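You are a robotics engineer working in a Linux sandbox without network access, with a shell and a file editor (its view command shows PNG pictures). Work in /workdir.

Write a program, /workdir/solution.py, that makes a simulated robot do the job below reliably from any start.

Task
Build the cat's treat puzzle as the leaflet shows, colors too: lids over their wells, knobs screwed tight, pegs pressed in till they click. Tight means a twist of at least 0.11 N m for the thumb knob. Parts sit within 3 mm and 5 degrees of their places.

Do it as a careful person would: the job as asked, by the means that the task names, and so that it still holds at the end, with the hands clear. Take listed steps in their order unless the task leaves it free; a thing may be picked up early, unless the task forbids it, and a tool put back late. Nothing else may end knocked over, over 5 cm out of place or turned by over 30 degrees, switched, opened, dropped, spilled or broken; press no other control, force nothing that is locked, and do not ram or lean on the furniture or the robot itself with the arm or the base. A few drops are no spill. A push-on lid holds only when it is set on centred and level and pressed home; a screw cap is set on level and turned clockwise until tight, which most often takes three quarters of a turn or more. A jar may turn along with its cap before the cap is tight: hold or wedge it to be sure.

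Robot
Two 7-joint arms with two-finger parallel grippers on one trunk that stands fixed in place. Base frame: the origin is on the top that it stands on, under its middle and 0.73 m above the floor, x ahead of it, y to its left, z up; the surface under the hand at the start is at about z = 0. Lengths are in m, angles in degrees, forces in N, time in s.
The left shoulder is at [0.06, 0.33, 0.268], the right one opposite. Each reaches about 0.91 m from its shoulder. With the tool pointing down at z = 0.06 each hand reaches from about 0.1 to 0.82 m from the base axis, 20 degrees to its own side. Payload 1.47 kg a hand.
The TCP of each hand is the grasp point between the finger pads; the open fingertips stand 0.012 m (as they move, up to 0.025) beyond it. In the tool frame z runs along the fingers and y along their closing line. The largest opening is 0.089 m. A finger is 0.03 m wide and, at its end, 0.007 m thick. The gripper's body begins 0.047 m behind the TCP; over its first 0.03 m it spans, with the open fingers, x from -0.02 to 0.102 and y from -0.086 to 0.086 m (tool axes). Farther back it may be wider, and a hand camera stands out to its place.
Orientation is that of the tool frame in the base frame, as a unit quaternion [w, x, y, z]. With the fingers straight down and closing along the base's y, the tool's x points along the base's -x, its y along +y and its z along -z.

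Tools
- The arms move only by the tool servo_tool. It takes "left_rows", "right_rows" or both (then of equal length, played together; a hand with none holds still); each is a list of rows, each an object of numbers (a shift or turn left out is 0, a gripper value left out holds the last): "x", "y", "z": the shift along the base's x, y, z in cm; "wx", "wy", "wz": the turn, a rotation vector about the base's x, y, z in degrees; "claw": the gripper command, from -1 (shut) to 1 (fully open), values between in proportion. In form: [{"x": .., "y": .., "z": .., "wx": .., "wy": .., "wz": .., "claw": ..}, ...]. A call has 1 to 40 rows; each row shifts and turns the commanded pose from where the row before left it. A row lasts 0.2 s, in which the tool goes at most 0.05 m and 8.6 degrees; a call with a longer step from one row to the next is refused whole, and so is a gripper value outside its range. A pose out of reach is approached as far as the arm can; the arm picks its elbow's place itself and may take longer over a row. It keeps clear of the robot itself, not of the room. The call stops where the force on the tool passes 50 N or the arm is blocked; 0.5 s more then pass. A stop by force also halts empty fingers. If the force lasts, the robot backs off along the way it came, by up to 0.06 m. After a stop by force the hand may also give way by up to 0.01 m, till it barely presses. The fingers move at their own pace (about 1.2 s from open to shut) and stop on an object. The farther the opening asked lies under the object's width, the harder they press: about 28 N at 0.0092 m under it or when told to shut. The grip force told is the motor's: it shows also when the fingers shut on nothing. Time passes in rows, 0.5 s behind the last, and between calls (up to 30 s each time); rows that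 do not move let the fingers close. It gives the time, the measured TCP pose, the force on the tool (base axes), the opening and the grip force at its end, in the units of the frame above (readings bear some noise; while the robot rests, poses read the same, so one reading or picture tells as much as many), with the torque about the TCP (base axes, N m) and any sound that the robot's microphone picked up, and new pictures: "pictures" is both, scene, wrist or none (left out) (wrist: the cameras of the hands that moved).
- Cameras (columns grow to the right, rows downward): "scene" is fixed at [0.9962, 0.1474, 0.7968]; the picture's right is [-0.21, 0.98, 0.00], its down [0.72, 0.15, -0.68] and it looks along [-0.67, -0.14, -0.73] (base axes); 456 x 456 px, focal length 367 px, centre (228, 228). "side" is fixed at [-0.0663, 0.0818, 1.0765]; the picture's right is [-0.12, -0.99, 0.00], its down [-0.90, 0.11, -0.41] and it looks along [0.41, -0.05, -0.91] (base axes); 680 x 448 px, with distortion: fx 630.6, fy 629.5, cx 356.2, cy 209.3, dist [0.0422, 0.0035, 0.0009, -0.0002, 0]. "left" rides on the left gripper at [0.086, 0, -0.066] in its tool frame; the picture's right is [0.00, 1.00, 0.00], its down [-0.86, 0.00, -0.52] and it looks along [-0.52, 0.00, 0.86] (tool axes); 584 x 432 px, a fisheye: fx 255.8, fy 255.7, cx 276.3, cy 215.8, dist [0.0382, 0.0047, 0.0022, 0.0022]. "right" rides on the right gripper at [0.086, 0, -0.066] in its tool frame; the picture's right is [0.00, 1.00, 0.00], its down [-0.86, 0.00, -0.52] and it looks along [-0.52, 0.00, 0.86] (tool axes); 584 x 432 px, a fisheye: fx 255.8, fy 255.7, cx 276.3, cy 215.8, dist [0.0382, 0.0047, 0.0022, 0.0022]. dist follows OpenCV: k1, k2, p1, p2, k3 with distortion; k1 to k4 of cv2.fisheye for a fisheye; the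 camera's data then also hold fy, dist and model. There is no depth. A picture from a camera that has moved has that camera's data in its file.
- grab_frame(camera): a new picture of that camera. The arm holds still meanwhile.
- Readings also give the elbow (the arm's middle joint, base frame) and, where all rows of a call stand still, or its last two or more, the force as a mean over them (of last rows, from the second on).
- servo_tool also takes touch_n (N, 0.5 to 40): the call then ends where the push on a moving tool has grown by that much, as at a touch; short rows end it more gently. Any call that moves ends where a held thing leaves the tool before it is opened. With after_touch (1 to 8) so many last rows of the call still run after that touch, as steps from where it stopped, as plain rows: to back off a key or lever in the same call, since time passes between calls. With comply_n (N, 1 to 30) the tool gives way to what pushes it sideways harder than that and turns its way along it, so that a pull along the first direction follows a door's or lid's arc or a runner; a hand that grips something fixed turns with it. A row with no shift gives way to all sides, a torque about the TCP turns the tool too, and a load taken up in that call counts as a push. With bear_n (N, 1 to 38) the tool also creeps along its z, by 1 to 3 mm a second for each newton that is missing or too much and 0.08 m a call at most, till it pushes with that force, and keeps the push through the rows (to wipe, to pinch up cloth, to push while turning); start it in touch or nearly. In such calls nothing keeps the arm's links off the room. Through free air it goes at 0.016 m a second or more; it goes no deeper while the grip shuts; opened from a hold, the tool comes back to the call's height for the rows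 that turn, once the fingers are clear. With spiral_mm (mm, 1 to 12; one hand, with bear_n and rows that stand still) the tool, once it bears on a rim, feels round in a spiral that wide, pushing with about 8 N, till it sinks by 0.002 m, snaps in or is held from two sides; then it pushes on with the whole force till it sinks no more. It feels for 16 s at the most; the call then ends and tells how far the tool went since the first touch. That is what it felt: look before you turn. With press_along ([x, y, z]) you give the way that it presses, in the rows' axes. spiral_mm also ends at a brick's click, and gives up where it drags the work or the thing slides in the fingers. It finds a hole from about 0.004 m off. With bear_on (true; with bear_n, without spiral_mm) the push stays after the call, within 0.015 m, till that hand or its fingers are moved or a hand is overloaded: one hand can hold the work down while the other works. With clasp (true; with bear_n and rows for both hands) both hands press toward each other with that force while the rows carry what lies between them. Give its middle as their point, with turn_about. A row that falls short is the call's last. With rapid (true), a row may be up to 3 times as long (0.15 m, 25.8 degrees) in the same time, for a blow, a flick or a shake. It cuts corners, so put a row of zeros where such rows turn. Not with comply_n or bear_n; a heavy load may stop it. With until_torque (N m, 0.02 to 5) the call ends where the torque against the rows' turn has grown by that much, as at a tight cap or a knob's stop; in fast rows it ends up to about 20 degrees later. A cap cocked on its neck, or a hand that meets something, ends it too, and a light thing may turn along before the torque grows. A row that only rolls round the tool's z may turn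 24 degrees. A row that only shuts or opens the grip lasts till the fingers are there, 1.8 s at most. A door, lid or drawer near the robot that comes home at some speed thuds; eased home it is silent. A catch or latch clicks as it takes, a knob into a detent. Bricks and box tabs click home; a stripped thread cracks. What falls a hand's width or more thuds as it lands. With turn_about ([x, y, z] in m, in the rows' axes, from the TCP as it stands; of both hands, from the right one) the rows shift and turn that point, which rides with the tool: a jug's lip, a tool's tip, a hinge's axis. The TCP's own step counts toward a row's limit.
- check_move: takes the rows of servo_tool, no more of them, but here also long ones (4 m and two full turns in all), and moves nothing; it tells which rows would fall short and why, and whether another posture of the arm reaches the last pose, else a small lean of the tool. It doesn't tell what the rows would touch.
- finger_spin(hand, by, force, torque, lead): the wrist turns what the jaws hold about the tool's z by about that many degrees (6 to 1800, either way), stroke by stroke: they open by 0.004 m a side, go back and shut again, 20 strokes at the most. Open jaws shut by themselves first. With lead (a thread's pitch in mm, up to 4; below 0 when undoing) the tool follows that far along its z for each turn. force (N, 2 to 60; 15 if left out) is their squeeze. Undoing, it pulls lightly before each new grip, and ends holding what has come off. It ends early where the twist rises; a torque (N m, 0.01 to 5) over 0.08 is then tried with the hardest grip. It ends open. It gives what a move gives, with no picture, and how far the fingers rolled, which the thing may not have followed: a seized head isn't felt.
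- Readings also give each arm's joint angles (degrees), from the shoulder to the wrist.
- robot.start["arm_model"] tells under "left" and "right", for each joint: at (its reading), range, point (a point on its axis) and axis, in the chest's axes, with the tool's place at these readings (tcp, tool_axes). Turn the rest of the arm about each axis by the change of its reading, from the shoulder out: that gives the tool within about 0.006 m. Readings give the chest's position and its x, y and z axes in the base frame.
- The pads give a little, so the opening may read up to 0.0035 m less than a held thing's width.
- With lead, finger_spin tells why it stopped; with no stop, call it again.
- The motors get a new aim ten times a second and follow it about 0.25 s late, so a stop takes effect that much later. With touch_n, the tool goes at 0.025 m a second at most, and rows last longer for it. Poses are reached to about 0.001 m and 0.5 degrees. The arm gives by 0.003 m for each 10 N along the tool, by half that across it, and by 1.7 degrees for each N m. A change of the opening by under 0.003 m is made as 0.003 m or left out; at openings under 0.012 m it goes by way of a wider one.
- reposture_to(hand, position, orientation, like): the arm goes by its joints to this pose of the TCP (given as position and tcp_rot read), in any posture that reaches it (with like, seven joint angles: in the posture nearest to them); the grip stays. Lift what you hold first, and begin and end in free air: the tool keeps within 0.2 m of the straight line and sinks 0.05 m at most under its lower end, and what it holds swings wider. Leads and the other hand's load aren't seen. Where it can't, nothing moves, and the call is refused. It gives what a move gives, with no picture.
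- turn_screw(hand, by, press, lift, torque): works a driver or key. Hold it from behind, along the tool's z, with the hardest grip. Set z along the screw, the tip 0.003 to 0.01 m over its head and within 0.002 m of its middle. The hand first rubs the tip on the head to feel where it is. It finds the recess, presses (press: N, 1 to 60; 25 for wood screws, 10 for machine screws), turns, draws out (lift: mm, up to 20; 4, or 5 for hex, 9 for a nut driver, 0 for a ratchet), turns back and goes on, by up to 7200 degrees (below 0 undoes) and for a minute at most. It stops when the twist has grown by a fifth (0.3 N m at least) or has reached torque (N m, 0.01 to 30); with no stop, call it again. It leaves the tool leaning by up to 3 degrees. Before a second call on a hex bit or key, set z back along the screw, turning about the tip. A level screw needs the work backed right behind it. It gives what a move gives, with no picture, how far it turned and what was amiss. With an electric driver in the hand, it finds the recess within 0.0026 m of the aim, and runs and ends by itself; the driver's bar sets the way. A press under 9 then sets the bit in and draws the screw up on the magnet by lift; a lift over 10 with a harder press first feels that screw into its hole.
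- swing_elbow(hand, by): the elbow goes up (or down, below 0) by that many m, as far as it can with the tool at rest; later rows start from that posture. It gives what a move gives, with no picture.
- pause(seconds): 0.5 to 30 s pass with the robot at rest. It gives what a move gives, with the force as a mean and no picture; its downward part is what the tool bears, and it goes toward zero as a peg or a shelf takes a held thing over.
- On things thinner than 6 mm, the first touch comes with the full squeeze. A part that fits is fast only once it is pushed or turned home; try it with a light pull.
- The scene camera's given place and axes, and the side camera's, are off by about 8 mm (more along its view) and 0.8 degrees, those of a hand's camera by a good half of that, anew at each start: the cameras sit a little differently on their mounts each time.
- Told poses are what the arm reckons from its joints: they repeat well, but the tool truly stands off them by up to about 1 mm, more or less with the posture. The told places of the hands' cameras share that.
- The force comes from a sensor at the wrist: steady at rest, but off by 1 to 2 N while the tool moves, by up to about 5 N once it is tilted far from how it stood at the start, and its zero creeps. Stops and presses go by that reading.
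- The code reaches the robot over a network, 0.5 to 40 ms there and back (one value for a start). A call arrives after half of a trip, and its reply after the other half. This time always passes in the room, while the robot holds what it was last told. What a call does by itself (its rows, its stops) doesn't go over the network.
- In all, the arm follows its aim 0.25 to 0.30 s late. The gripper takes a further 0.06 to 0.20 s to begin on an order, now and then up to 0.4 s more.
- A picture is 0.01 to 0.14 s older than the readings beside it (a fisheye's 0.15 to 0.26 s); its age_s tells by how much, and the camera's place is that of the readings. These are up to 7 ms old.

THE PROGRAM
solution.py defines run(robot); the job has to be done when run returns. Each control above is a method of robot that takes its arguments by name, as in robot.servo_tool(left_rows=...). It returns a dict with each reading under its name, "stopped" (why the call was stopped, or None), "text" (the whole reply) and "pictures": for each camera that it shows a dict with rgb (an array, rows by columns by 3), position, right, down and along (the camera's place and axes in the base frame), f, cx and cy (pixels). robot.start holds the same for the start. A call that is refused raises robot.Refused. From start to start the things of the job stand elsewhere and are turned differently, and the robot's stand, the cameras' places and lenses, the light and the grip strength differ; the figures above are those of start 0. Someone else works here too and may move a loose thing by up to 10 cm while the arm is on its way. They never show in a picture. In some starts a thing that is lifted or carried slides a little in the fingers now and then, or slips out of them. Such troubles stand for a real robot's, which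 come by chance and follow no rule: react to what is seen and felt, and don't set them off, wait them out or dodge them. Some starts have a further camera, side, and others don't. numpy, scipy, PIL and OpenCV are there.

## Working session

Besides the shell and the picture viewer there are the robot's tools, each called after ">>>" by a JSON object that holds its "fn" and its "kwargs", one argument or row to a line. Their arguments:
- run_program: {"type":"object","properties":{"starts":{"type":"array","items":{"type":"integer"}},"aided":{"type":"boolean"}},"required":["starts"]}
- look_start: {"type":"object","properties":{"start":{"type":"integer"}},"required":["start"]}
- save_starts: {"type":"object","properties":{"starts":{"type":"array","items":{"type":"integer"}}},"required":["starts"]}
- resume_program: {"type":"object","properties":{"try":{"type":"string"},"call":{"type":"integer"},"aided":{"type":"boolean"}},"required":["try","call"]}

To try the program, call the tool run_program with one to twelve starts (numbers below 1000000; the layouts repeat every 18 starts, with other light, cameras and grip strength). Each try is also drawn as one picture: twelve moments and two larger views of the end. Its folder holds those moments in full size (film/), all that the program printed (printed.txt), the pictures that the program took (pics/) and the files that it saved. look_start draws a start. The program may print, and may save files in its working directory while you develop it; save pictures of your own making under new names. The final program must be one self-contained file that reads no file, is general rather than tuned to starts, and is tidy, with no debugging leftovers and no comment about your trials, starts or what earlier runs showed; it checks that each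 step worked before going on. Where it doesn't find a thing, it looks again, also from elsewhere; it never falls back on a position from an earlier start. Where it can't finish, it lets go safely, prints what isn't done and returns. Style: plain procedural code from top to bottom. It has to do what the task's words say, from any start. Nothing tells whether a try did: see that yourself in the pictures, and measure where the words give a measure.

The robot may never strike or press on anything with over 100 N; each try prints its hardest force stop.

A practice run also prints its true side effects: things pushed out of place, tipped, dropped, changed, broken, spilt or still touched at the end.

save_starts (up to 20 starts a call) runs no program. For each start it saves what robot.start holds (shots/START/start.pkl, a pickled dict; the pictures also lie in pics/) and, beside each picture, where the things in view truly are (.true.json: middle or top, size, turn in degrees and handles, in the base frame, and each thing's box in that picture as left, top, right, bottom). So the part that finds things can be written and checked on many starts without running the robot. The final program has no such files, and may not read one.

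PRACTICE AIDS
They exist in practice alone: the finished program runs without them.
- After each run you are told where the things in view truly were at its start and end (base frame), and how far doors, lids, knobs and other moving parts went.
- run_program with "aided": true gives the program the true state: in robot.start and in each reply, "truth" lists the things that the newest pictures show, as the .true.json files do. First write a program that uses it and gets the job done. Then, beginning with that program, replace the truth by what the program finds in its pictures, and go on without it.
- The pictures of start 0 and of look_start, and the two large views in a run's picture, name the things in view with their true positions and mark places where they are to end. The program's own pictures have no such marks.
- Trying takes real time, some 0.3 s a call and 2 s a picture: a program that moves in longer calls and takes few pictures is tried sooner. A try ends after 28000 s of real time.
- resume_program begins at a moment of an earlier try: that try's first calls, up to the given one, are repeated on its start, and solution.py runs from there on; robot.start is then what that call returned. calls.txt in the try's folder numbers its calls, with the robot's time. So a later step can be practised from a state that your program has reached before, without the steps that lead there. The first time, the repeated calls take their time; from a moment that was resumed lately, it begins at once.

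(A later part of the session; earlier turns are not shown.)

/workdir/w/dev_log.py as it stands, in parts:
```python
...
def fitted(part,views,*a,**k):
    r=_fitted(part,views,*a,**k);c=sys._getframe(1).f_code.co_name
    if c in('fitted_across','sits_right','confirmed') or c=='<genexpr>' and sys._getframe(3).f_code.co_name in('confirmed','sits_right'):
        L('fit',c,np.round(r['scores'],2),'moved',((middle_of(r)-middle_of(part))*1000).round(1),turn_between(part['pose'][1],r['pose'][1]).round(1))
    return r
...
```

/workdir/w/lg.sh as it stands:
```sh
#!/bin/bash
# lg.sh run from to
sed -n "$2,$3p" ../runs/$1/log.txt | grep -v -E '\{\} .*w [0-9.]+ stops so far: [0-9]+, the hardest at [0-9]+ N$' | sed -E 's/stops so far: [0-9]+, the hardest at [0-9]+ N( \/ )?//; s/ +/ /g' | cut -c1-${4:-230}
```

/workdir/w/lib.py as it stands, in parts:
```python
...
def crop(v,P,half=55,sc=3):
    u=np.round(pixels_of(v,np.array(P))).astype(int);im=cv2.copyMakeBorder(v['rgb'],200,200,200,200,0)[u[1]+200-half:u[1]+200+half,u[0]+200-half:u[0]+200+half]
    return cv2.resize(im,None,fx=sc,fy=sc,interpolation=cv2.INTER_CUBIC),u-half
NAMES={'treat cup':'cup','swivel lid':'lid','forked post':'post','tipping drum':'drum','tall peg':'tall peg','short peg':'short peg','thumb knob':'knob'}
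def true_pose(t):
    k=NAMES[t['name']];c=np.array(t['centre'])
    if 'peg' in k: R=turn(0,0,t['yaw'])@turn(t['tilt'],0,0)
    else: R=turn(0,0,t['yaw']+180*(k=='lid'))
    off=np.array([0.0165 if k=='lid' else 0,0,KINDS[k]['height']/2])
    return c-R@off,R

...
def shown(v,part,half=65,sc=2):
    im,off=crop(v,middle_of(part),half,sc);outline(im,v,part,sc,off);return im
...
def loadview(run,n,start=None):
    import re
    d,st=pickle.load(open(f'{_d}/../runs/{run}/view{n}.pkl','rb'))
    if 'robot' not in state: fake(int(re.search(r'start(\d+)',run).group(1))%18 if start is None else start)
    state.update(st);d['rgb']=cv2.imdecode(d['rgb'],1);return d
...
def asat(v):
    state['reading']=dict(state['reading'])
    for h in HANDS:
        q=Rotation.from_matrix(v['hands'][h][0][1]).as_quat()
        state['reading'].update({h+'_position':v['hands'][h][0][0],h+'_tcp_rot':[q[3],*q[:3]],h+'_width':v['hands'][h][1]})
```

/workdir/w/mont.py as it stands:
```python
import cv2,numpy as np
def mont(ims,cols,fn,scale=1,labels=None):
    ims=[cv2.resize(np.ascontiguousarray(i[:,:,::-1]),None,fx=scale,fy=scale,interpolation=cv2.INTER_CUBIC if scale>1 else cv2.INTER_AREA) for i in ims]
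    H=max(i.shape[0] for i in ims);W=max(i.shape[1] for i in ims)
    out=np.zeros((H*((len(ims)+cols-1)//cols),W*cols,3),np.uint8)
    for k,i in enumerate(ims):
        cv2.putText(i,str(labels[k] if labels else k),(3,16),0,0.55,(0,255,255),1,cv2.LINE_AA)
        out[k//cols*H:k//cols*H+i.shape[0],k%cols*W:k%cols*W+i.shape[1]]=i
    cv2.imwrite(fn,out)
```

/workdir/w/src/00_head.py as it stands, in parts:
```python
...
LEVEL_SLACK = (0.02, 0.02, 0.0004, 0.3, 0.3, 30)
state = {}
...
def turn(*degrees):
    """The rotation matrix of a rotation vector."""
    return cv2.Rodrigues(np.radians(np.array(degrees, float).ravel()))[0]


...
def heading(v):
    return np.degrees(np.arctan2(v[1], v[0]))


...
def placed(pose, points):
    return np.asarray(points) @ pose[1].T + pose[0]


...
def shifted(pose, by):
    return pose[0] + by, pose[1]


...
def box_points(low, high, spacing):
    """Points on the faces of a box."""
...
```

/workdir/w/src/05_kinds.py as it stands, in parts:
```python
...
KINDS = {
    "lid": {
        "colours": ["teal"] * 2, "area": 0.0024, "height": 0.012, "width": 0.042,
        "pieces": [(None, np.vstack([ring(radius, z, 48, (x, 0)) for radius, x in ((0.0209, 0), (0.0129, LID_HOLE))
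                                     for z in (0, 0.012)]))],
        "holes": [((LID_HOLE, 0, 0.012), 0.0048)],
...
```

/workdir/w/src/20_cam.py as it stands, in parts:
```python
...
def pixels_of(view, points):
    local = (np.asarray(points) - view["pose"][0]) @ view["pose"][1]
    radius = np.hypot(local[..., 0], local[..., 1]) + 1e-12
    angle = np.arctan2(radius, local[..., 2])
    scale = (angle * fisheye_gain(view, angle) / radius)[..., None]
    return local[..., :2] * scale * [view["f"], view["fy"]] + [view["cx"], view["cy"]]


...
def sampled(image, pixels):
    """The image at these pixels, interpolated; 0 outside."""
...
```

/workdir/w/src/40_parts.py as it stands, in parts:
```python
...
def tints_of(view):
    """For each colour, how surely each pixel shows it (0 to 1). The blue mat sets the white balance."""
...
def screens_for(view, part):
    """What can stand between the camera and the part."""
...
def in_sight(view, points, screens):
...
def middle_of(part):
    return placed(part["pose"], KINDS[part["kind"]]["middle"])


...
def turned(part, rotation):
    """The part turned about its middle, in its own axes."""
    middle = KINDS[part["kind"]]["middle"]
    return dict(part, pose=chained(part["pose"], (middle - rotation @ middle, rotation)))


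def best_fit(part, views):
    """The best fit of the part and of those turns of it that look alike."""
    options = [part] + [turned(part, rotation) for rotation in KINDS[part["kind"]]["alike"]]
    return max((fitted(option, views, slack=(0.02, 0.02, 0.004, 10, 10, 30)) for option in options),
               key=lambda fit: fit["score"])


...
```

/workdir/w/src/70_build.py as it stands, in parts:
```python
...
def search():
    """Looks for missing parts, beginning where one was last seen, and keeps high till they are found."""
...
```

>>> {"fn": "resume_program", "kwargs": {
  "try": "013_start8",
  "call": 198,
  "aided": true
}}

```text
start 8: the program ran to its end; ended at 680 s after 18 calls; force stops 0; side effects: none; picture: runs/014_start8/film.png
truly, at the start (base frame, m): treat cup middle [0.26, 0.246, 0.028], turned 83.0 degrees; treat cup middle [0.301, 0.316, 0.028], turned -11.0 degrees; treat cup middle [0.207, 0.416, 0.028], turned -112.0 degrees; swivel lid middle [0.552, -0.194, 0.014], turned -1.0 degrees; swivel lid middle [0.387, -0.289, 0.015], turned 161.0 degrees; forked post middle [0.475, 0.35, 0.059], turned -90.0 degrees; forked post middle [0.475, 0.28, 0.059], turned -90.0 degrees; tipping drum middle [0.386, 0.331, 0.045], turned -70.0 degrees; tall peg middle [0.415, -0.139, 0.018], turned 91.0 degrees; short peg middle [0.347, -0.368, 0.013], turned -132.0 degrees; short peg middle [0.435, -0.212, 0.018], turned 167.0 degrees; tall peg middle [0.555, -0.229, 0.015], turned 52.0 degrees; thumb knob middle [0.196, -0.055, 0.019], turned -68.0 degrees; thumb knob middle [0.306, -0.321, 0.019], turned -76.0 degrees; puzzle base middle [0.365, 0.05, 0.033], turned -90.0 degrees; blue project board middle [0.36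, 0.05, 0.013], turned -90.0 degrees
truly, at the end (base frame, m): treat cup middle [0.344, 0.252, 0.028], turned 82.0 degrees; treat cup middle [0.301, 0.316, 0.028], turned -11.0 degrees; treat cup middle [0.207, 0.416, 0.028], turned -112.0 degrees; swivel lid middle [0.365, 0.048, 0.04], turned -89.0 degrees; swivel lid middle [0.365, 0.144, 0.04], turned -89.0 degrees; forked post middle [0.475, 0.35, 0.059], turned -90.0 degrees; forked post middle [0.475, 0.28, 0.059], turned -90.0 degrees; tipping drum middle [0.434, 0.25, 0.045], turned -53.0 degrees; tall peg middle [0.415, -0.139, 0.018], turned 91.0 degrees; short peg middle [0.347, -0.369, 0.013], turned -133.0 degrees; short peg middle [0.435, -0.212, 0.018], turned 167.0 degrees; tall peg middle [0.585, -0.179, 0.009], turned 61.0 degrees; thumb knob middle [0.364, 0.168, 0.057], turned -129.0 degrees; thumb knob middle [0.365, 0.071, 0.057], turned -85.0 degrees; puzzle base middle [0.363, 0.046, 0.033], turned -89.0 degrees; blue project board middle [0.36, 0.05, 0.013], turned -90.0 degrees
```

```bash
cd /workdir/w; cut -c1-220 ../runs/014_start8/log.txt | grep -v '\*'; cat ../runs/014_start8/printed.txt
```

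```text
   0  662.6 > put_down (left)
   0  664.1   [0.2774 0.2498 0.0903] 21 [-1.1 -0.6  0.5] [([0.386, 0.331, 0.045], 0)] 0.071 [  61.8  -31.4  -54.   160.   -15.7   57.8 -132.9]
   0  665.1   [0.3196 0.2524 0.0906] 21 [-0.7 -0.7  0.2] [([0.386, 0.331, 0.045], 0)] 0.053 [  69.3  -22.3  -61.3  152.5  -10.4   56.4 -139.3]
   0  666.0   [0.3512 0.2541 0.0904] 21 [-0.6 -0.6  0.5] [([0.386, 0.331, 0.045], 0)] 0.029 [  76.6  -14.2  -68.5  146.6   -3.7   56.1 -146. ]
   0  666.8   [0.3507 0.2541 0.0751] 21 [-0.6 -0.7  0.5] [([0.386, 0.331, 0.045], 0)] 0.024 [  80.4  -10.   -72.4  147.3    0.5   53.1 -150. ]
   0  666.8   travel ODD left [  80.4  -10.   -72.4  147.3    0.5   53.1 -150. ] [  24.6724   -3.0044  -16.1583  147.0677   10.9188   53.8674 -158.4936]
   0  667.8   [0.3508 0.2543 0.0674] 21 [-0.8 -0.6  0.6] [([0.386, 0.331, 0.045], 0)] 0.021 [  83.    -6.8  -74.9  147.6    4.    51.7 -153. ]
   0  669.1   [0.3507 0.2536 0.0602] 21 [-0.4 -0.3  1. ] [([0.386, 0.331, 0.045], 0)] 0.014 [  85.7   -3.   -77.2  147.7    8.8   50.7 -156.9]
   1  671.3   [0.358  0.2572 0.0811] 21 [-0.8 -0.8  0.4] [([0.386, 0.331, 0.045], 0)] 0.017 [  80.5   -9.7  -73.   145.8    0.5   54.4 -150.5]
   1  672.3   [0.3675 0.2607 0.1094] 21 [-0.9 -0.5  0.2] [([0.386, 0.331, 0.045], 0)] 0.024 [  76.3  -14.2  -68.8  142.4   -3.7   60.2 -146.9]
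   1  673.1   [0.3696 0.2616 0.1172] 21 [-0.8 -0.5  0.4] [([0.386, 0.331, 0.045], 0)] 0.025 [  75.4  -15.2  -67.8  141.6   -4.5   61.7 -146.1]
   1  673.1 < put_down None cpu0.6 
   1  674.2 [0.3685 0.262  0.1159] 25 [-0.7 -0.5  0.5] [([0.415, 0.289, 0.048], 10)] 0.026 [  73.7  -16.   -66.9  142.5   -4.2   60.7 -142.9]
   1  675.2 [0.3628 0.2649 0.1129] 40 [-0.8 -0.5  0.6] [([0.434, 0.25, 0.045], 0)] 0.033 [  66.5  -19.9  -62.7  146.8   -3.9   56.6 -130. ]
   1  676.2 [0.3575 0.2691 0.1095] 55 [-0.8 -0.7  0.7] [([0.434, 0.25, 0.045], 0)] 0.034 [  58.7  -23.9  -58.6  151.7   -3.7   51.7 -117.7]
   1  677.2 [0.3514 0.2719 0.1065] 71 [-0.9 -0.7  0.5] [([0.434, 0.25, 0.045], 0)] 0.028 [  50.7  -27.5  -53.6  157.2   -3.8   46.2 -104.6]
   1  678.2 [0.3457 0.2752 0.1028] 86 [-0.9 -0.6  0.7] [([0.434, 0.25, 0.045], 0)] 0.026 [ 42.9 -30.7 -48.5 162.8  -3.8  40.5 -91.8]
   1  679.1 [0.3439 0.2758 0.1026] 90 [-0.7 -0.5  0.7] [([0.434, 0.25, 0.045], 0)] 0.026 [ 40.8 -31.7 -46.8 164.2  -3.9  39.2 -88.2]
   3  680.3 shoot left 0
```

```bash
cd /workdir/w; ./lg.sh 013_start8 880 937 170 | grep -v fitted_across; ./lg.sh 013_start4 1385 1425 170 | grep -v fitted_across
```

```text
 473 1157.9 measure_grip True grip [ 0.102 0.3025 89.4543] axis [-0.0069 0. -1. ] x [-1. 0.001 0.0069]
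 473 1157.9 rims [56] of [70]
 473 1157.9 measure_base True [0.3621 0.0458 0.0335] [-0. -0.12 0.44]
 476 1161.4 < line_up [[ 0.068 0.112 -0.014] tilt180.0 yaw-90.0] cpu0.5 
 476 1161.4 > lower_in (left,[[ 0.068 0.112 -0.014] tilt180.0 yaw-90.0],<step post brown [ 0.068 0.112 -0.014]>)
 476 1161.4 height_over 17.0
 477 1163.7 * servo_tool left {'touch_n': 4} [0.4295 0.1581 0.1075] F [-0.2 -0.1 1.4] w 0.0201 stopped in row 7 (left hand): TOUCH
 477 1163.7 height_over -1.6
 477 1163.7 height_over -1.6
 477 1163.7 height_over -1.6
 477 1163.7 < lower_in True cpu0.0 
 479 1166.6 > sits_right (left,<brown post [0.4291 0.1583 0.0697] tilt0.1 yaw90.4>)
 481 1167.8 shoot left 84
 484 1172.4 shoot left 85
 484 1172.4 rims [61, 69] of [67, 70]
 484 1172.4 measure_base True [0.3625 0.0459 0.034 ] [-0. -0.13 0.46]
 484 1172.4 fit sits_right [0.39 0.52] moved [-0.6 -0.5 -0.1] [0. 0. 1.8]
 484 1172.4 fit <genexpr> [0.4 0.51] moved [-0.4 -0.3 -0.6] [ 0.1 -0. 0.8]
 484 1172.4 fit <genexpr> [0.55 0.59] moved [-0.3 -0.2 -1. ] [ 0.4 -0.1 0.4]
 487 1177.4 shoot left 86
 487 1177.4 rims [63, 68, 59] of [67, 69, 62]
 487 1177.4 measure_base True [0.3624 0.0459 0.034 ] [-0. -0.13 0.41]
 487 1177.4 fit sits_right [0.39 0.52 0.49] moved [-0.5 -0.3 -0.1] [0. 0. 2.]
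 487 1177.4 fit <genexpr> [0.4 0.51 0.52] moved [-0.3 -0.2 -1.2] [-0. 0. 1.2]
 487 1177.4 fit <genexpr> [0.55 0.59 0.62] moved [-0.2 -0.1 -2.2] [ 0.2 -0. 0.5]
 487 1177.4 < sits_right False cpu0.9 
 487 1177.4 < set_in False cpu1.5 
 487 1177.4 best_grasp left <brown post [0.4746 0.2787 0.0586] tilt1.0 yaw87.7> <build w0.02 c0.19 room5.6 op0.032> [[0.4742 0.2794 0.0996] tilt1.0 yaw87.7]
 487 1177.4 best_grasp left <brown post [0.4293 0.1583 0.068 ] tilt0.3 yaw-179.1> <build w0.02 c0.07 room10.0 op0.032> [[0.4292 0.1581 0.109 ] tilt0.3 yaw90.9]
 487 1177.4 > pick (left,<brown post [0.4293 0.1583 0.068 ] tilt0.3 yaw-179.1>,<step post brown [ 0.068 0.112 -0.014]>,<build w0.02 c0.07 room10.0 op0.032>)
 490 1182.0 shoot left 87
 490 1182.0 fit <genexpr> [0.64] moved [ 1. 1.1 -0.3] [-0.2 -0. -2.7]
 490 1182.0 fit <genexpr> [0.65] moved [ 0.7 0.6 -0.4] [-0.9 0.4 -3.1]
 490 1182.0 fit confirmed [0.48] moved [-1. -1.5 -0. ] [-0. -0. -2.]
 490 1182.0 confirmed True <brown post [0.43 0.1589 0.0676] tilt0.8 yaw-92.2>
 490 1182.0 best_grasp left <brown post [0.43 0.1589 0.0676] tilt0.8 yaw-92.2> <build w0.02 c0.08 room10.0 op0.032> [[0.4302 0.1594 0.1086] tilt0.8 yaw87.8]
 493 1186.0 shoot left 88
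 493 1186.0 fit <genexpr> [0.52 0.37] moved [-0.4 -0.6 0.9] [ 0.7 -0.6 -0.2]
 493 1186.0 fit <genexpr> [0.61 0.48] moved [-0.4 -0.6 1.3] [ 1.8 -1.1 0.4]
 493 1186.0 fit confirmed [0.48 0.28] moved [-0.1 -0.1 -0. ] [-0.1 -0.1 -1.1]
 493 1186.0 confirmed True <brown post [0.4296 0.1583 0.069 ] tilt1.4 yaw-1.8>
 493 1186.0 best_grasp left <brown post [0.4296 0.1583 0.069 ] tilt1.4 yaw-1.8> <build w0.02 c0.07 room10.0 op0.032> [[0.429 0.1575 0.11 ] tilt1.4 yaw88.3]
 493 1186.0 > close_on (left,<brown post [0.4296 0.1583 0.069 ] tilt1.4 yaw-1.8>,<build w0.02 c0.07 room10.0 op0.032>)
 497 1192.5 * servo_tool left {'touch_n': 4} [0.4283 0.1576 0.1098] F [0.1 0. 0.4] w 0.0319 
 498 1194.0 < close_on True cpu0.0 grip [ 0.3967 0. 90.943 ] axis [-0.003 -0.0032 -1. ] x [-0.0005 -1. 0.0032]
 499 1195.1 * servo_tool left {'touch_n': 4} [0.4276 0.1582 0.1099] F [-1.7 1.6 0.9] w 0.0201 stopped in row 2 (left hand): TOUCH
 501 1198.2 < pick None cpu0.7 
 501 1198.2 best_grasp left <brown post [0.4746 0.2787 0.0586] tilt1.0 yaw87.7> <build w0.02 c0.18 room5.6 op0.032> [[0.4742 0.2794 0.0996] tilt1.0 yaw87.7]
 501 1198.2 best_grasp left <brown post [0.4282 0.159 0.069 ] tilt1.4 yaw-1.7> <build w0.02 c0.07 room10.0 op0.032> [[0.4279 0.1581 0.1099] tilt1.4 yaw88.3]
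 501 1198.2 > pick (left,<brown post [0.4282 0.159 0.069 ] tilt1.4 yaw-1.7>,<step post brown [ 0.068 0.112 -0.014]>,<build w0.02 c0.07 room10.0 op0.032>)
 504 1202.1 shoot left 89
 504 1202.1 fit <genexpr> [0.62] moved [-1.1 1.8 -1.1] [2.6 2.5 3.4]
 504 1202.1 fit <genexpr> [0.57] moved [-0.3 0.4 -1.1] [0.3 1.3 4.6]
 504 1202.1 fit confirmed [0.45] moved [ 1.9 -3.1 -0. ] [-0. 0. 3.]
 504 1202.1 FORGET <brown post [0.4746 0.2787 0.0586] tilt1.0 yaw87.7>
 504 1202.1 FOUND <brown post [0.4741 0.4032 0.0196] tilt91.1 yaw-98.3> 0.42
 504 1202.1 confirmed True <brown post [0.4271 0.1609 0.0679] tilt4.5 yaw1.7>
 826 1693.6 measure_base True [0.3649 0.0499 0.0346] [ 0.01 0. -0.21]
 829 1697.0 < line_up [[ 0.068 0.032 -0.014] tilt180.0 yaw-90.0] cpu0.5 
 829 1697.0 > lower_in (left,[[ 0.068 0.032 -0.014] tilt180.0 yaw-90.0],<step post brown [ 0.068 0.032 -0.014]>)
 829 1697.0 height_over 16.7
 830 1699.2 * servo_tool left {'touch_n': 4} [0.4333 0.0822 0.1116] F [ 0.2 -1.2 0.3] w 0.02 stopped in row 7 (left hand): TOUCH
 830 1699.2 height_over 0.7
 830 1699.2 height_over 0.7
 830 1699.2 height_over 0.7
 830 1699.2 < lower_in True cpu0.0 
 832 1702.6 > sits_right (left,<brown post [0.4331 0.0817 0.0706] tilt0.0 yaw89.8>)
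 834 1703.9 shoot left 134
 837 1707.8 shoot left 135
 837 1707.8 rims [44, 42] of [44, 45]
 837 1707.8 measure_base True [0.3648 0.0502 0.0344] [ 0.01 0.01 -0.21]
 837 1707.8 fit sits_right [0.37 0.45] moved [ 0. 0.1 -0.1] [ 0. -0. -1.1]
 837 1707.8 fit <genexpr> [0.41 0.49] moved [ 0.1 0.3 -2.6] [ 0.7 -0.2 -1.5]
 837 1707.8 fit <genexpr> [0.52 0.55] moved [ 0.1 0.2 -2.4] [ 0.4 -0.1 -1.2]
 840 1712.2 shoot left 136
 840 1712.2 rims [44, 41, 67] of [44, 44, 68]
 840 1712.2 measure_base True [0.3649 0.0502 0.0343] [ 0.01 0.01 -0.19]
 840 1712.2 fit sits_right [0.37 0.45 0.34] moved [-0. 0. -0.1] [ 0. 0. -1.]
 840 1712.2 fit <genexpr> [0.4 0.48 0.32] moved [ 0. 0.2 -2.5] [ 0.3 -0.1 -1.2]
 840 1712.2 fit <genexpr> [0.48 0.54 0.46] moved [-0. 0.2 -2.5] [-0.3 0. -0.9]
 840 1712.2 < sits_right False cpu0.7 
 840 1712.2 < set_in False cpu1.2 
 840 1712.2 best_grasp left <brown post [0.433 0.0821 0.0677] tilt0.3 yaw178.9> <build w0.02 c0.04 room10.0 op0.032> [[0.433 0.0823 0.1087] tilt0.3 yaw88.9]
 840 1712.2 > pick (left,<brown post [0.433 0.0821 0.0677] tilt0.3 yaw178.9>,<step post brown [ 0.068 0.032 -0.014]>,<build w0.02 c0.04 room10.0 op0.032>)
 843 1717.0 shoot left 137
 843 1717.0 fit <genexpr> [0.54] moved [2.9 1.2 0.4] [ 1.6 -2.1 -0.7]
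 843 1717.0 fit <genexpr> [0.48] moved [ 2.1 0.7 -0.5] [ 0.4 -0.3 0.6]
 843 1717.0 fit confirmed [0.38] moved [-3.1 -2. -0. ] [-0. -0. 5.8]
 843 1717.0 confirmed True <brown post [0.4359 0.0833 0.0681] tilt2.5 yaw178.1>
 843 1717.0 best_grasp left <brown post [0.4359 0.0833 0.0681] tilt2.5 yaw178.1> <build w0.02 c0.05 room10.0 op0.032> [[0.4344 0.0824 0.1091] tilt2.5 yaw-1.9]
 846 1720.8 shoot left 138
 846 1720.8 fit <genexpr> [0.54 0.57] moved [-1.7 -1.1 0.8] [-1. 1.9 2.1]
 846 1720.8 fit <genexpr> [0.47 0.47] moved [-2.1 -1.3 0.7] [-1.1 1.6 1.5]
 846 1720.8 fit confirmed [0.37 0.38] moved [-0.3 -0.2 -0.1] [0. 0. 0.5]
 846 1720.8 confirmed True <brown post [0.4341 0.0822 0.0689] tilt0.4 yaw-179.7>
 846 1720.8 best_grasp left <brown post [0.4341 0.0822 0.0689] tilt0.4 yaw-179.7> <build w0.02 c0.02 room10.0 op0.032> [[0.434 0.082 0.1099] tilt0.4 yaw0.3]
 846 1720.8 > close_on (left,<brown post [0.4341 0.0822 0.0689] tilt0.4 yaw-179.7>,<build w0.02 c0.02 room10.0 op0.032>)
 849 1726.2 * servo_tool left {'touch_n': 4} [0.4336 0.0819 0.1098] F [-0.2 -0.9 -0.1] w 0.032 
```

```bash
cd /workdir/w; cat > t46.py <<'E'
from lib import *
import sys
ims=[];lab=[]
for a in sys.argv[2:]:
    run,ns=a.split(':')
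    for n in map(int,ns.split(',')):
        v=loadview(run,n);asat(v)
        ps=[p for p in state['parts'] if p['kind']==sys.argv[1] and not any(p is q for q in state['held'].values())]
        p=min(ps,key=lambda p:np.linalg.norm(middle_of(p)-v['pose'][0]-0.2*v['pose'][1][:,2]))
        print(run,n,middle_of(p),round(heading(p['pose'][1][:,0])),[(t['centre'],t['yaw'],t['tilt']) for t in v['truth'] if NAMES.get(t['name'])==p['kind']])
        ims+=[crop(v,middle_of(p),80,2.1)[0],shown(v,p,80,2.1)];lab+=[n,'']
mont(ims,4,'v.png',1,lab)
E
python3 t46.py post 013_start4:131,132,135,136 013_start8:81,82,85,86
```

```text
013_start4 131 [0.4771 0.3485 0.0582] 89 [([0.475, 0.35, 0.059], -90.0, 0), ([0.434, 0.161, 0.07], -91.0, 0)]
013_start4 132 [0.4756 0.3506 0.0583] 93 [([0.475, 0.35, 0.059], -90.0, 0), ([0.434, 0.161, 0.07], -91.0, 0)]
013_start4 135 [0.4331 0.0817 0.0706] 90 [([0.433, 0.081, 0.07], 180.0, 0), ([0.434, 0.161, 0.07], -91.0, 0)]
013_start4 136 [0.4329 0.0819 0.0704] 90 [([0.433, 0.081, 0.07], 180.0, 0), ([0.434, 0.161, 0.07], -91.0, 0)]
013_start8 81 [0.475  0.3486 0.0586] 88 [([0.475, 0.35, 0.059], -90.0, 0), ([0.479, 0.281, 0.06], -90.0, 5)]
013_start8 82 [0.4782 0.3472 0.059 ] 82 [([0.475, 0.35, 0.059], -90.0, 0), ([0.479, 0.281, 0.06], -90.0, 5)]
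013_start8 85 [0.4291 0.1583 0.0697] 90 [([0.429, 0.159, 0.07], -180.0, 0), ([0.479, 0.281, 0.06], -90.0, 5)]
013_start8 86 [0.4295 0.1584 0.0701] 90 [([0.429, 0.159, 0.07], -180.0, 0), ([0.479, 0.281, 0.06], -90.0, 5)]
```

View /workdir/w/v.png

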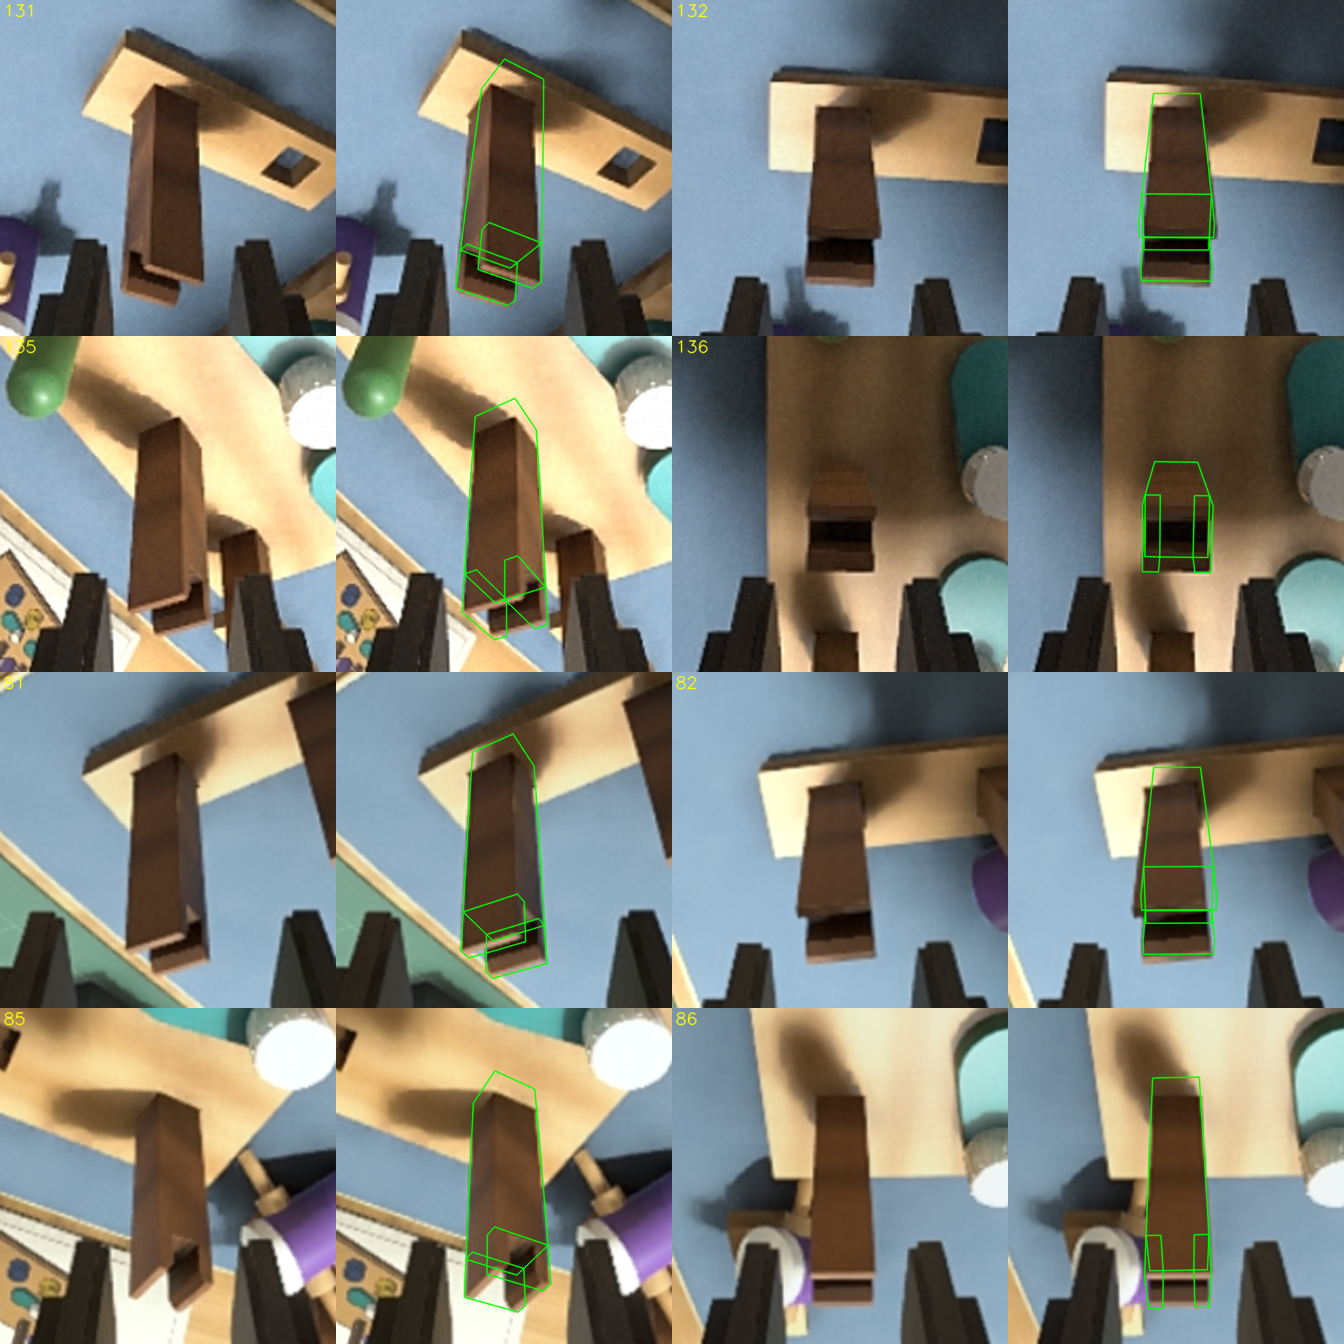

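```bash
cd /workdir/w; cat > sets.py <<'E'
from lib import *
import re
RUNS=['011_start0','012_start0']+[f'013_start{s}' for s in (1,2,4,5,6,8,10,12)]
def pairs(run,kind=None):
    """(view numbers) used in each confirmed / sits_right call"""
    out=[];cur=[];k=None
    for l in open(f'../runs/{run}/log.txt'):
        if '> pick' in l or '> sits_right' in l:
            cur=[];k=re.search(r'<\w+ ([a-z ]+?) \[',l).group(1);mid=np.array(re.search(r'\[(.*?)\]',l).group(1).split(),float);what='pick' if 'pick' in l else 'sit'
        elif ' shoot ' in l and k: cur.append(int(l.split()[-1]))
        elif k and ('< pick' in l or '< sits_right' in l):
            if len(cur)>=2 and (kind is None or kind in k): out.append((what,k,mid,cur[:2]))
            k=None
    return out
def true_part(v,kind,mid):
    c=[t for t in v['truth'] if NAMES.get(t['name'])==kind]
    if not c: return None,None
    t=min(c,key=lambda t:np.linalg.norm(mid-t['centre']))
    p=min([p for p in state['parts'] if p['kind']==kind],key=lambda p:np.linalg.norm(middle_of(p)-t['centre']))
    return p,t
E
cat > t47.py <<'E'
from sets import *
import copy
base=copy.deepcopy(KINDS['post']['pieces'])
def cross_metric(part,views):
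    tot=0
    for v in views:
        tints_of(v);scr=screens_for(v,part)
        g=np.array([(a,b,0.1) for a in(-0.002,0,0.002) for b in(-0.0085,-0.0075,-0.0065,0.0065,0.0075,0.0085)])
        def col(P):
            W=placed(part['pose'],P);ok=in_sight(v,W,scr)
            return np.log(sampled(v['soft'],pixels_of(v,W)).mean(1)+5)[ok].mean() if ok.sum()>5 else np.nan
        tot+=np.nan_to_num(col(g)-col(g[:,[1,0,2]]))
    return tot
for run in RUNS:
    for what,k,mid,ns in pairs(run,'post'):
        V=[loadview(run,n) for n in ns];asat(V[-1])
        p,t=true_part(V[-1],'post',mid)
        if p is None or t['tilt']>2: continue
        pose=true_pose(t);s=''
        for var in (0,1):
            KINDS['post']['pieces']=base+[(None,box_points((-0.01,sg*0.0053,0.0999),(0.01,sg*0.01,0.1),1)) for sg in(1,-1)]*var
            P=dict(p,pose=shifted(pose,np.array([0.001,-0.001,0])),twins=[p])
            f=[fitted(q,V,slack=(0.02,0.02,0.004,10,10,30)) for q in(P,turned(P,turn(0,0,90)))]
            s+=f" | {f[0]['score']:.2f} {f[1]['score']:.2f} err {((middle_of(f[0])-t['centre'])*1000).round(1)} cross {cross_metric(f[0],V):.2f} {cross_metric(f[1],V):.2f}"
        print(run[4:],what,ns,s)
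E
python3 t47.py
```

```text
start0 pick [92, 93]  | 0.56 0.47 err [-0.4  0.4 -0.9] cross 0.92 -0.90 | 0.53 0.42 err [-0.4  0.4 -1. ] cross 0.92 -0.92
start0 sit [95, 96]  | 0.52 0.45 err [ 0.2 -0.5 -0.7] cross 0.31 -0.34 | 0.50 0.40 err [ 0.2 -0.4 -0.9] cross 0.28 -0.34
start0 pick [97, 98]  | 0.49 0.41 err [-0.3  0.5 -0.1] cross 0.46 -0.38 | 0.45 0.36 err [-0.3  0.5 -0.3] cross 0.51 -0.58
start0 sit [100, 101]  | 0.49 0.39 err [-0.1 -0.6 -0.5] cross 0.41 -0.41 | 0.47 0.35 err [-0.1 -0.7 -0.6] cross 0.42 -0.42Traceback (most recent call last):
  File "/workdir/w/t47.py", line 15, in <module>
    for what,k,mid,ns in pairs(run,'post'):
                         ~~~~~^^^^^^^^^^^^
  File "/workdir/w/sets.py", line 7, in pairs
    for l in open(f'../runs/{run}/log.txt'):
             ~~~~^^^^^^^^^^^^^^^^^^^^^^^^^^
FileNotFoundError: [Errno 2] No such file or directory: '../runs/012_start0/log.txt'
```

```bash
cd /workdir/w; sed -i "s/'011_start0','012_start0'/'011_start0'/" sets.py; python3 t47.py | cut -c1-90 | tail -n +5
```

```text
start1 pick [95, 96]  | 0.54 0.43 err [ 0.  -0.4 -1.3] cross -0.13 0.15 | 0.48 0.37 err [ 
start1 sit [98, 99]  | 0.58 0.48 err [ 0.7  0.8 -0.9] cross -0.08 0.06 | 0.53 0.39 err [ 0
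start1 pick [100, 101]  | 0.53 0.47 err [ 0.3 -0.2 -1.2] cross 1.22 -1.24 | 0.47 0.43 err 
start1 sit [103, 104]  | 0.52 0.46 err [-0.8 -0.  -2.6] cross 1.00 -0.97 | 0.46 0.42 err [
start2 pick [102, 103]  | 0.53 0.46 err [ 0.3 -1.  -0.4] cross 0.44 -0.46 | 0.51 0.40 err 
start2 sit [105, 106]  | 0.53 0.44 err [ 0.1 -1.4 -0.5] cross 0.39 -0.41 | 0.50 0.39 err [
start2 pick [107, 108]  | 0.56 0.46 err [-0.  -0.4 -0.3] cross 0.28 -0.31 | 0.53 0.40 err 
start2 sit [110, 111]  | 0.50 0.40 err [-0.1 -0.8  0.3] cross 0.23 -0.19 | 0.48 0.35 err [
start4 pick [126, 127]  | 0.64 0.55 err [-1.5 -0.5 -0.3] cross 1.05 -0.89 | 0.56 0.51 err 
start4 sit [129, 130]  | 0.60 0.50 err [-0.6  0.3 -1.6] cross 1.12 -0.98 | 0.52 0.45 err [
start4 pick [131, 132]  | 0.62 0.55 err [-0.1  0.2 -1.2] cross 1.17 -1.02 | 0.56 0.51 err 
start4 sit [134, 135]  | 0.56 0.47 err [-0.   1.  -1.9] cross 1.42 -1.18 | 0.50 0.43 err [
start4 pick [137, 138]  | 0.58 0.47 err [ 1.1  1.2 -1. ] cross 0.37 -0.36 | 0.56 0.41 err 
start4 sit [140, 141]  | 0.51 0.46 err [ 0.2  0.8 -1.2] cross 0.63 -0.65 | 0.46 0.38 err [
start5 pick [87, 88]  | 0.56 0.46 err [ 0.4 -0.3 -0.6] cross 0.64 -0.64 | 0.52 0.41 err [ 
start5 sit [90, 91]  | 0.53 0.43 err [ 0.8  0.2 -0.6] cross 0.82 -0.82 | 0.49 0.39 err [ 0
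start5 pick [92, 93]  | 0.55 0.45 err [ 0.3 -0.1 -0.5] cross 0.44 -0.48 | 0.51 0.40 err [ 
start5 sit [95, 96]  | 0.48 0.40 err [ 0.1  0.1 -1. ] cross 0.37 -0.37 | 0.46 0.35 err [ 0
start6 pick [93, 94]  | 0.61 0.49 err [-1.3 -0.9 -1.1] cross 0.66 -0.49 | 0.56 0.45 err [-
start6 sit [96, 97]  | 0.54 0.47 err [-0.9 -0.3 -0.7] cross 0.27 -0.21 | 0.47 0.42 err [-1
start6 pick [98, 99]  | 0.56 0.47 err [-2.2  3.4 -3. ] cross 0.45 -0.40 | 0.52 0.42 err [-
start6 sit [101, 102]  | 0.56 0.46 err [-1.  -0.4 -1.2] cross -0.02 0.01 | 0.52 0.41 err [
start6 pick [104, 105]  | 0.57 0.44 err [-0.6 -0.6 -0.7] cross 0.29 -0.25 | 0.52 0.42 err 
start6 sit [107, 108]  | 0.54 0.45 err [-0.6 -0.1 -1. ] cross 1.21 -1.11 | 0.48 0.43 err [
start8 pick [81, 82]  | 0.59 0.50 err [-0.5 -0.6 -2.4] cross 1.14 -0.99 | 0.51 0.46 err [-
start8 sit [84, 85]  | 0.56 0.48 err [ 0.3 -0.7 -1.4] cross 1.37 -1.35 | 0.50 0.43 err [ 0
start8 pick [87, 88]  | 0.56 0.47 err [ 0.5 -0.8 -0.9] cross 1.34 -1.26 | 0.51 0.43 err [ 
start8 pick [89, 90]  | 0.61 0.51 err [ 0.  -0.9 -2.7] cross 1.64 -1.54 | 0.54 0.47 err [ 
start8 sit [92, 93]  | 0.55 0.48 err [-0.2 -0.6 -0.7] cross 0.51 -0.49 | 0.50 0.42 err [-0
start8 pick [122, 123]  | 0.52 0.43 err [ 1.3  0.6 -0.9] cross -0.27 0.27 | 0.49 0.36 err 
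start10 pick [105, 106]  | 0.52 0.43 err [ 0.6 -1.3 -0.4] cross 0.08 -0.10 | 0.49 0.38 err
start10 sit [108, 109]  | 0.48 0.40 err [ 0.8 -1.1 -0.3] cross 0.99 -1.02 | 0.45 0.35 err 
start10 pick [110, 111]  | 0.43 0.37 err [ 0.5 -0.4 -0. ] cross 1.05 -1.07 | 0.38 0.33 err
start10 sit [113, 114]  | 0.49 0.40 err [ 0.5 -1.4 -0.3] cross 0.32 -0.34 | 0.48 0.35 err 
start12 pick [89, 90]  | 0.55 0.44 err [ 0.4 -0.3 -0.7] cross 0.66 -0.59 | 0.52 0.39 err [
start12 sit [92, 93]  | 0.51 0.42 err [ 0.1  0.  -0.5] cross 0.68 -0.69 | 0.49 0.38 err [-
start12 pick [94, 95]  | 0.60 0.50 err [-1.1 -1.  -1.9] cross 0.98 -0.74 | 0.54 0.46 err [
start12 sit [97, 98]  | 0.59 0.50 err [-0.9 -1.  -1.8] cross 0.96 -0.91 | 0.53 0.47 err [-
```

```bash
cd /workdir/w; grep -n "shoot left 98" -A9 ../runs/013_start6/log.txt | cut -c1-170;  grep -n "shoot left 131" -A10 ../runs/013_start4/log.txt | cut -c1-170; cat > t48.py <<'E'
from sets import *
V=[loadview('013_start6',n) for n in (98,99)];asat(V[-1])
p,t=true_part(V[-1],'post',np.array([0.475,0.35,0.06]))
p,t=true_part(V[-1],'post',middle_of([q for q in state['parts'] if q['kind']=='post' and 'seat' not in q][0]))
P=dict(p,pose=true_pose(t),twins=[p]);f=best_fit(P,V);l=fitted(P,V,slack=LEVEL_SLACK)
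print(t,middle_of(f),f['scores'],middle_of(l),l['scores'],[v['pose'][0] for v in V])
ims=[]
for v in V: ims+=[crop(v,middle_of(P),90,2.5)[0],shown(v,l,90,2.5),shown(v,f,90,2.5)]
mont(ims,3,'v.png',1,['']*6)
E
python3 t48.py
```

```text
1093: 595 1323.0     shoot left 98
1094- 595 1323.0     fit <genexpr> [0.57] moved [-1.9  3.7 -3.7] [0.2 0.2 0.4]
1095- 595 1323.0     fit <genexpr> [0.52] moved [-0.2  1.2 -1.8] [1.3 0.8 6.3]
1096- 595 1323.0     fit confirmed [0.51] moved [ 4.2 -6.3 -0. ] [-0.   0.  10.9]
1097- 595 1323.0     confirmed True <brown post [0.4772 0.3465 0.0587] tilt0.0 yaw99.0>
1098- 595 1323.0     best_grasp left <brown post [0.4772 0.3465 0.0587] tilt0.0 yaw99.0> <build w0.02 c0.17 room10.0 op0.032> [[0.4772 0.3465 0.0997] tilt0.0 yaw99.0]
1099- 596 1326.0     travel ODD left [ 81.5 -29.6 -78.5 132.6 -34.4  58.8 -56.9] [ 12.6881  -4.9566 -14.784  134.2448  -1.6269  50.5742 -81.9617]
1100- 598 1327.3     shoot left 99
1101- 598 1327.3     fit <genexpr> [0.53 0.54] moved [-4.5  7.  -2.6] [ 2.4  2.  -8.6]
1102- 598 1327.3     fit <genexpr> [0.67 0.37] moved [-2.9  4.5 -3.8] [ 0.5  0.3 -5.7]
1348: 815 1673.6     shoot left 131
1349- 815 1673.6     fit <genexpr> [0.67] moved [-2.7  1.3 -1.4] [1.9 2.  2.4]
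1350- 815 1673.6     fit <genexpr> [0.6] moved [-1.1  2.3  0.2] [1.2 3.2 5.2]
1351- 815 1673.6     fit confirmed [0.63] moved [ 1.2  0.8 -0. ] [-0.  -0.   1.7]
1352- 815 1673.6     confirmed True <brown post [0.4756 0.3506 0.0583] tilt0.1 yaw93.5>
1353- 815 1673.6     best_grasp left <brown post [0.4756 0.3506 0.0583] tilt0.1 yaw93.5> <build w0.02 c0.05 room10.0 op0.032> [[0.4756 0.3506 0.0993] tilt0.1 yaw-176.5]
1354- 818 1677.4     shoot left 132
1355- 818 1677.4     fit <genexpr> [0.65 0.55] moved [-0.7 -0.4 -0.5] [ 0.2 -0.5 -2.4]
1356- 818 1677.4     fit <genexpr> [0.67 0.54] moved [-0.7 -0.5 -0.6] [ 0.4 -1.  -1.4]
1357- 818 1677.4     fit confirmed [0.66 0.54] moved [-0.3 -0.1  0. ] [-0.  -0.   0.1]
1358- 818 1677.4     confirmed True <brown post [0.4746 0.35   0.0584] tilt0.0 yaw-177.8>
{'name': 'forked post', 'centre': [0.475, 0.35, 0.059], 'size': [0.02, 0.02, 0.1], 'yaw': -90.0, 'tilt': 0, 'foot_top_z': [0.009, 0.109]} [0.4729 0.3531 0.0565] [np.float64(0.5333426204251952), np.float64(0.5237584676450209)] [0.4748 0.3502 0.0589] [np.float64(0.5168213244955312), np.float64(0.4855108927815468)] [array([0.5464, 0.2322, 0.1892]), array([0.4923, 0.2676, 0.2162])]
```

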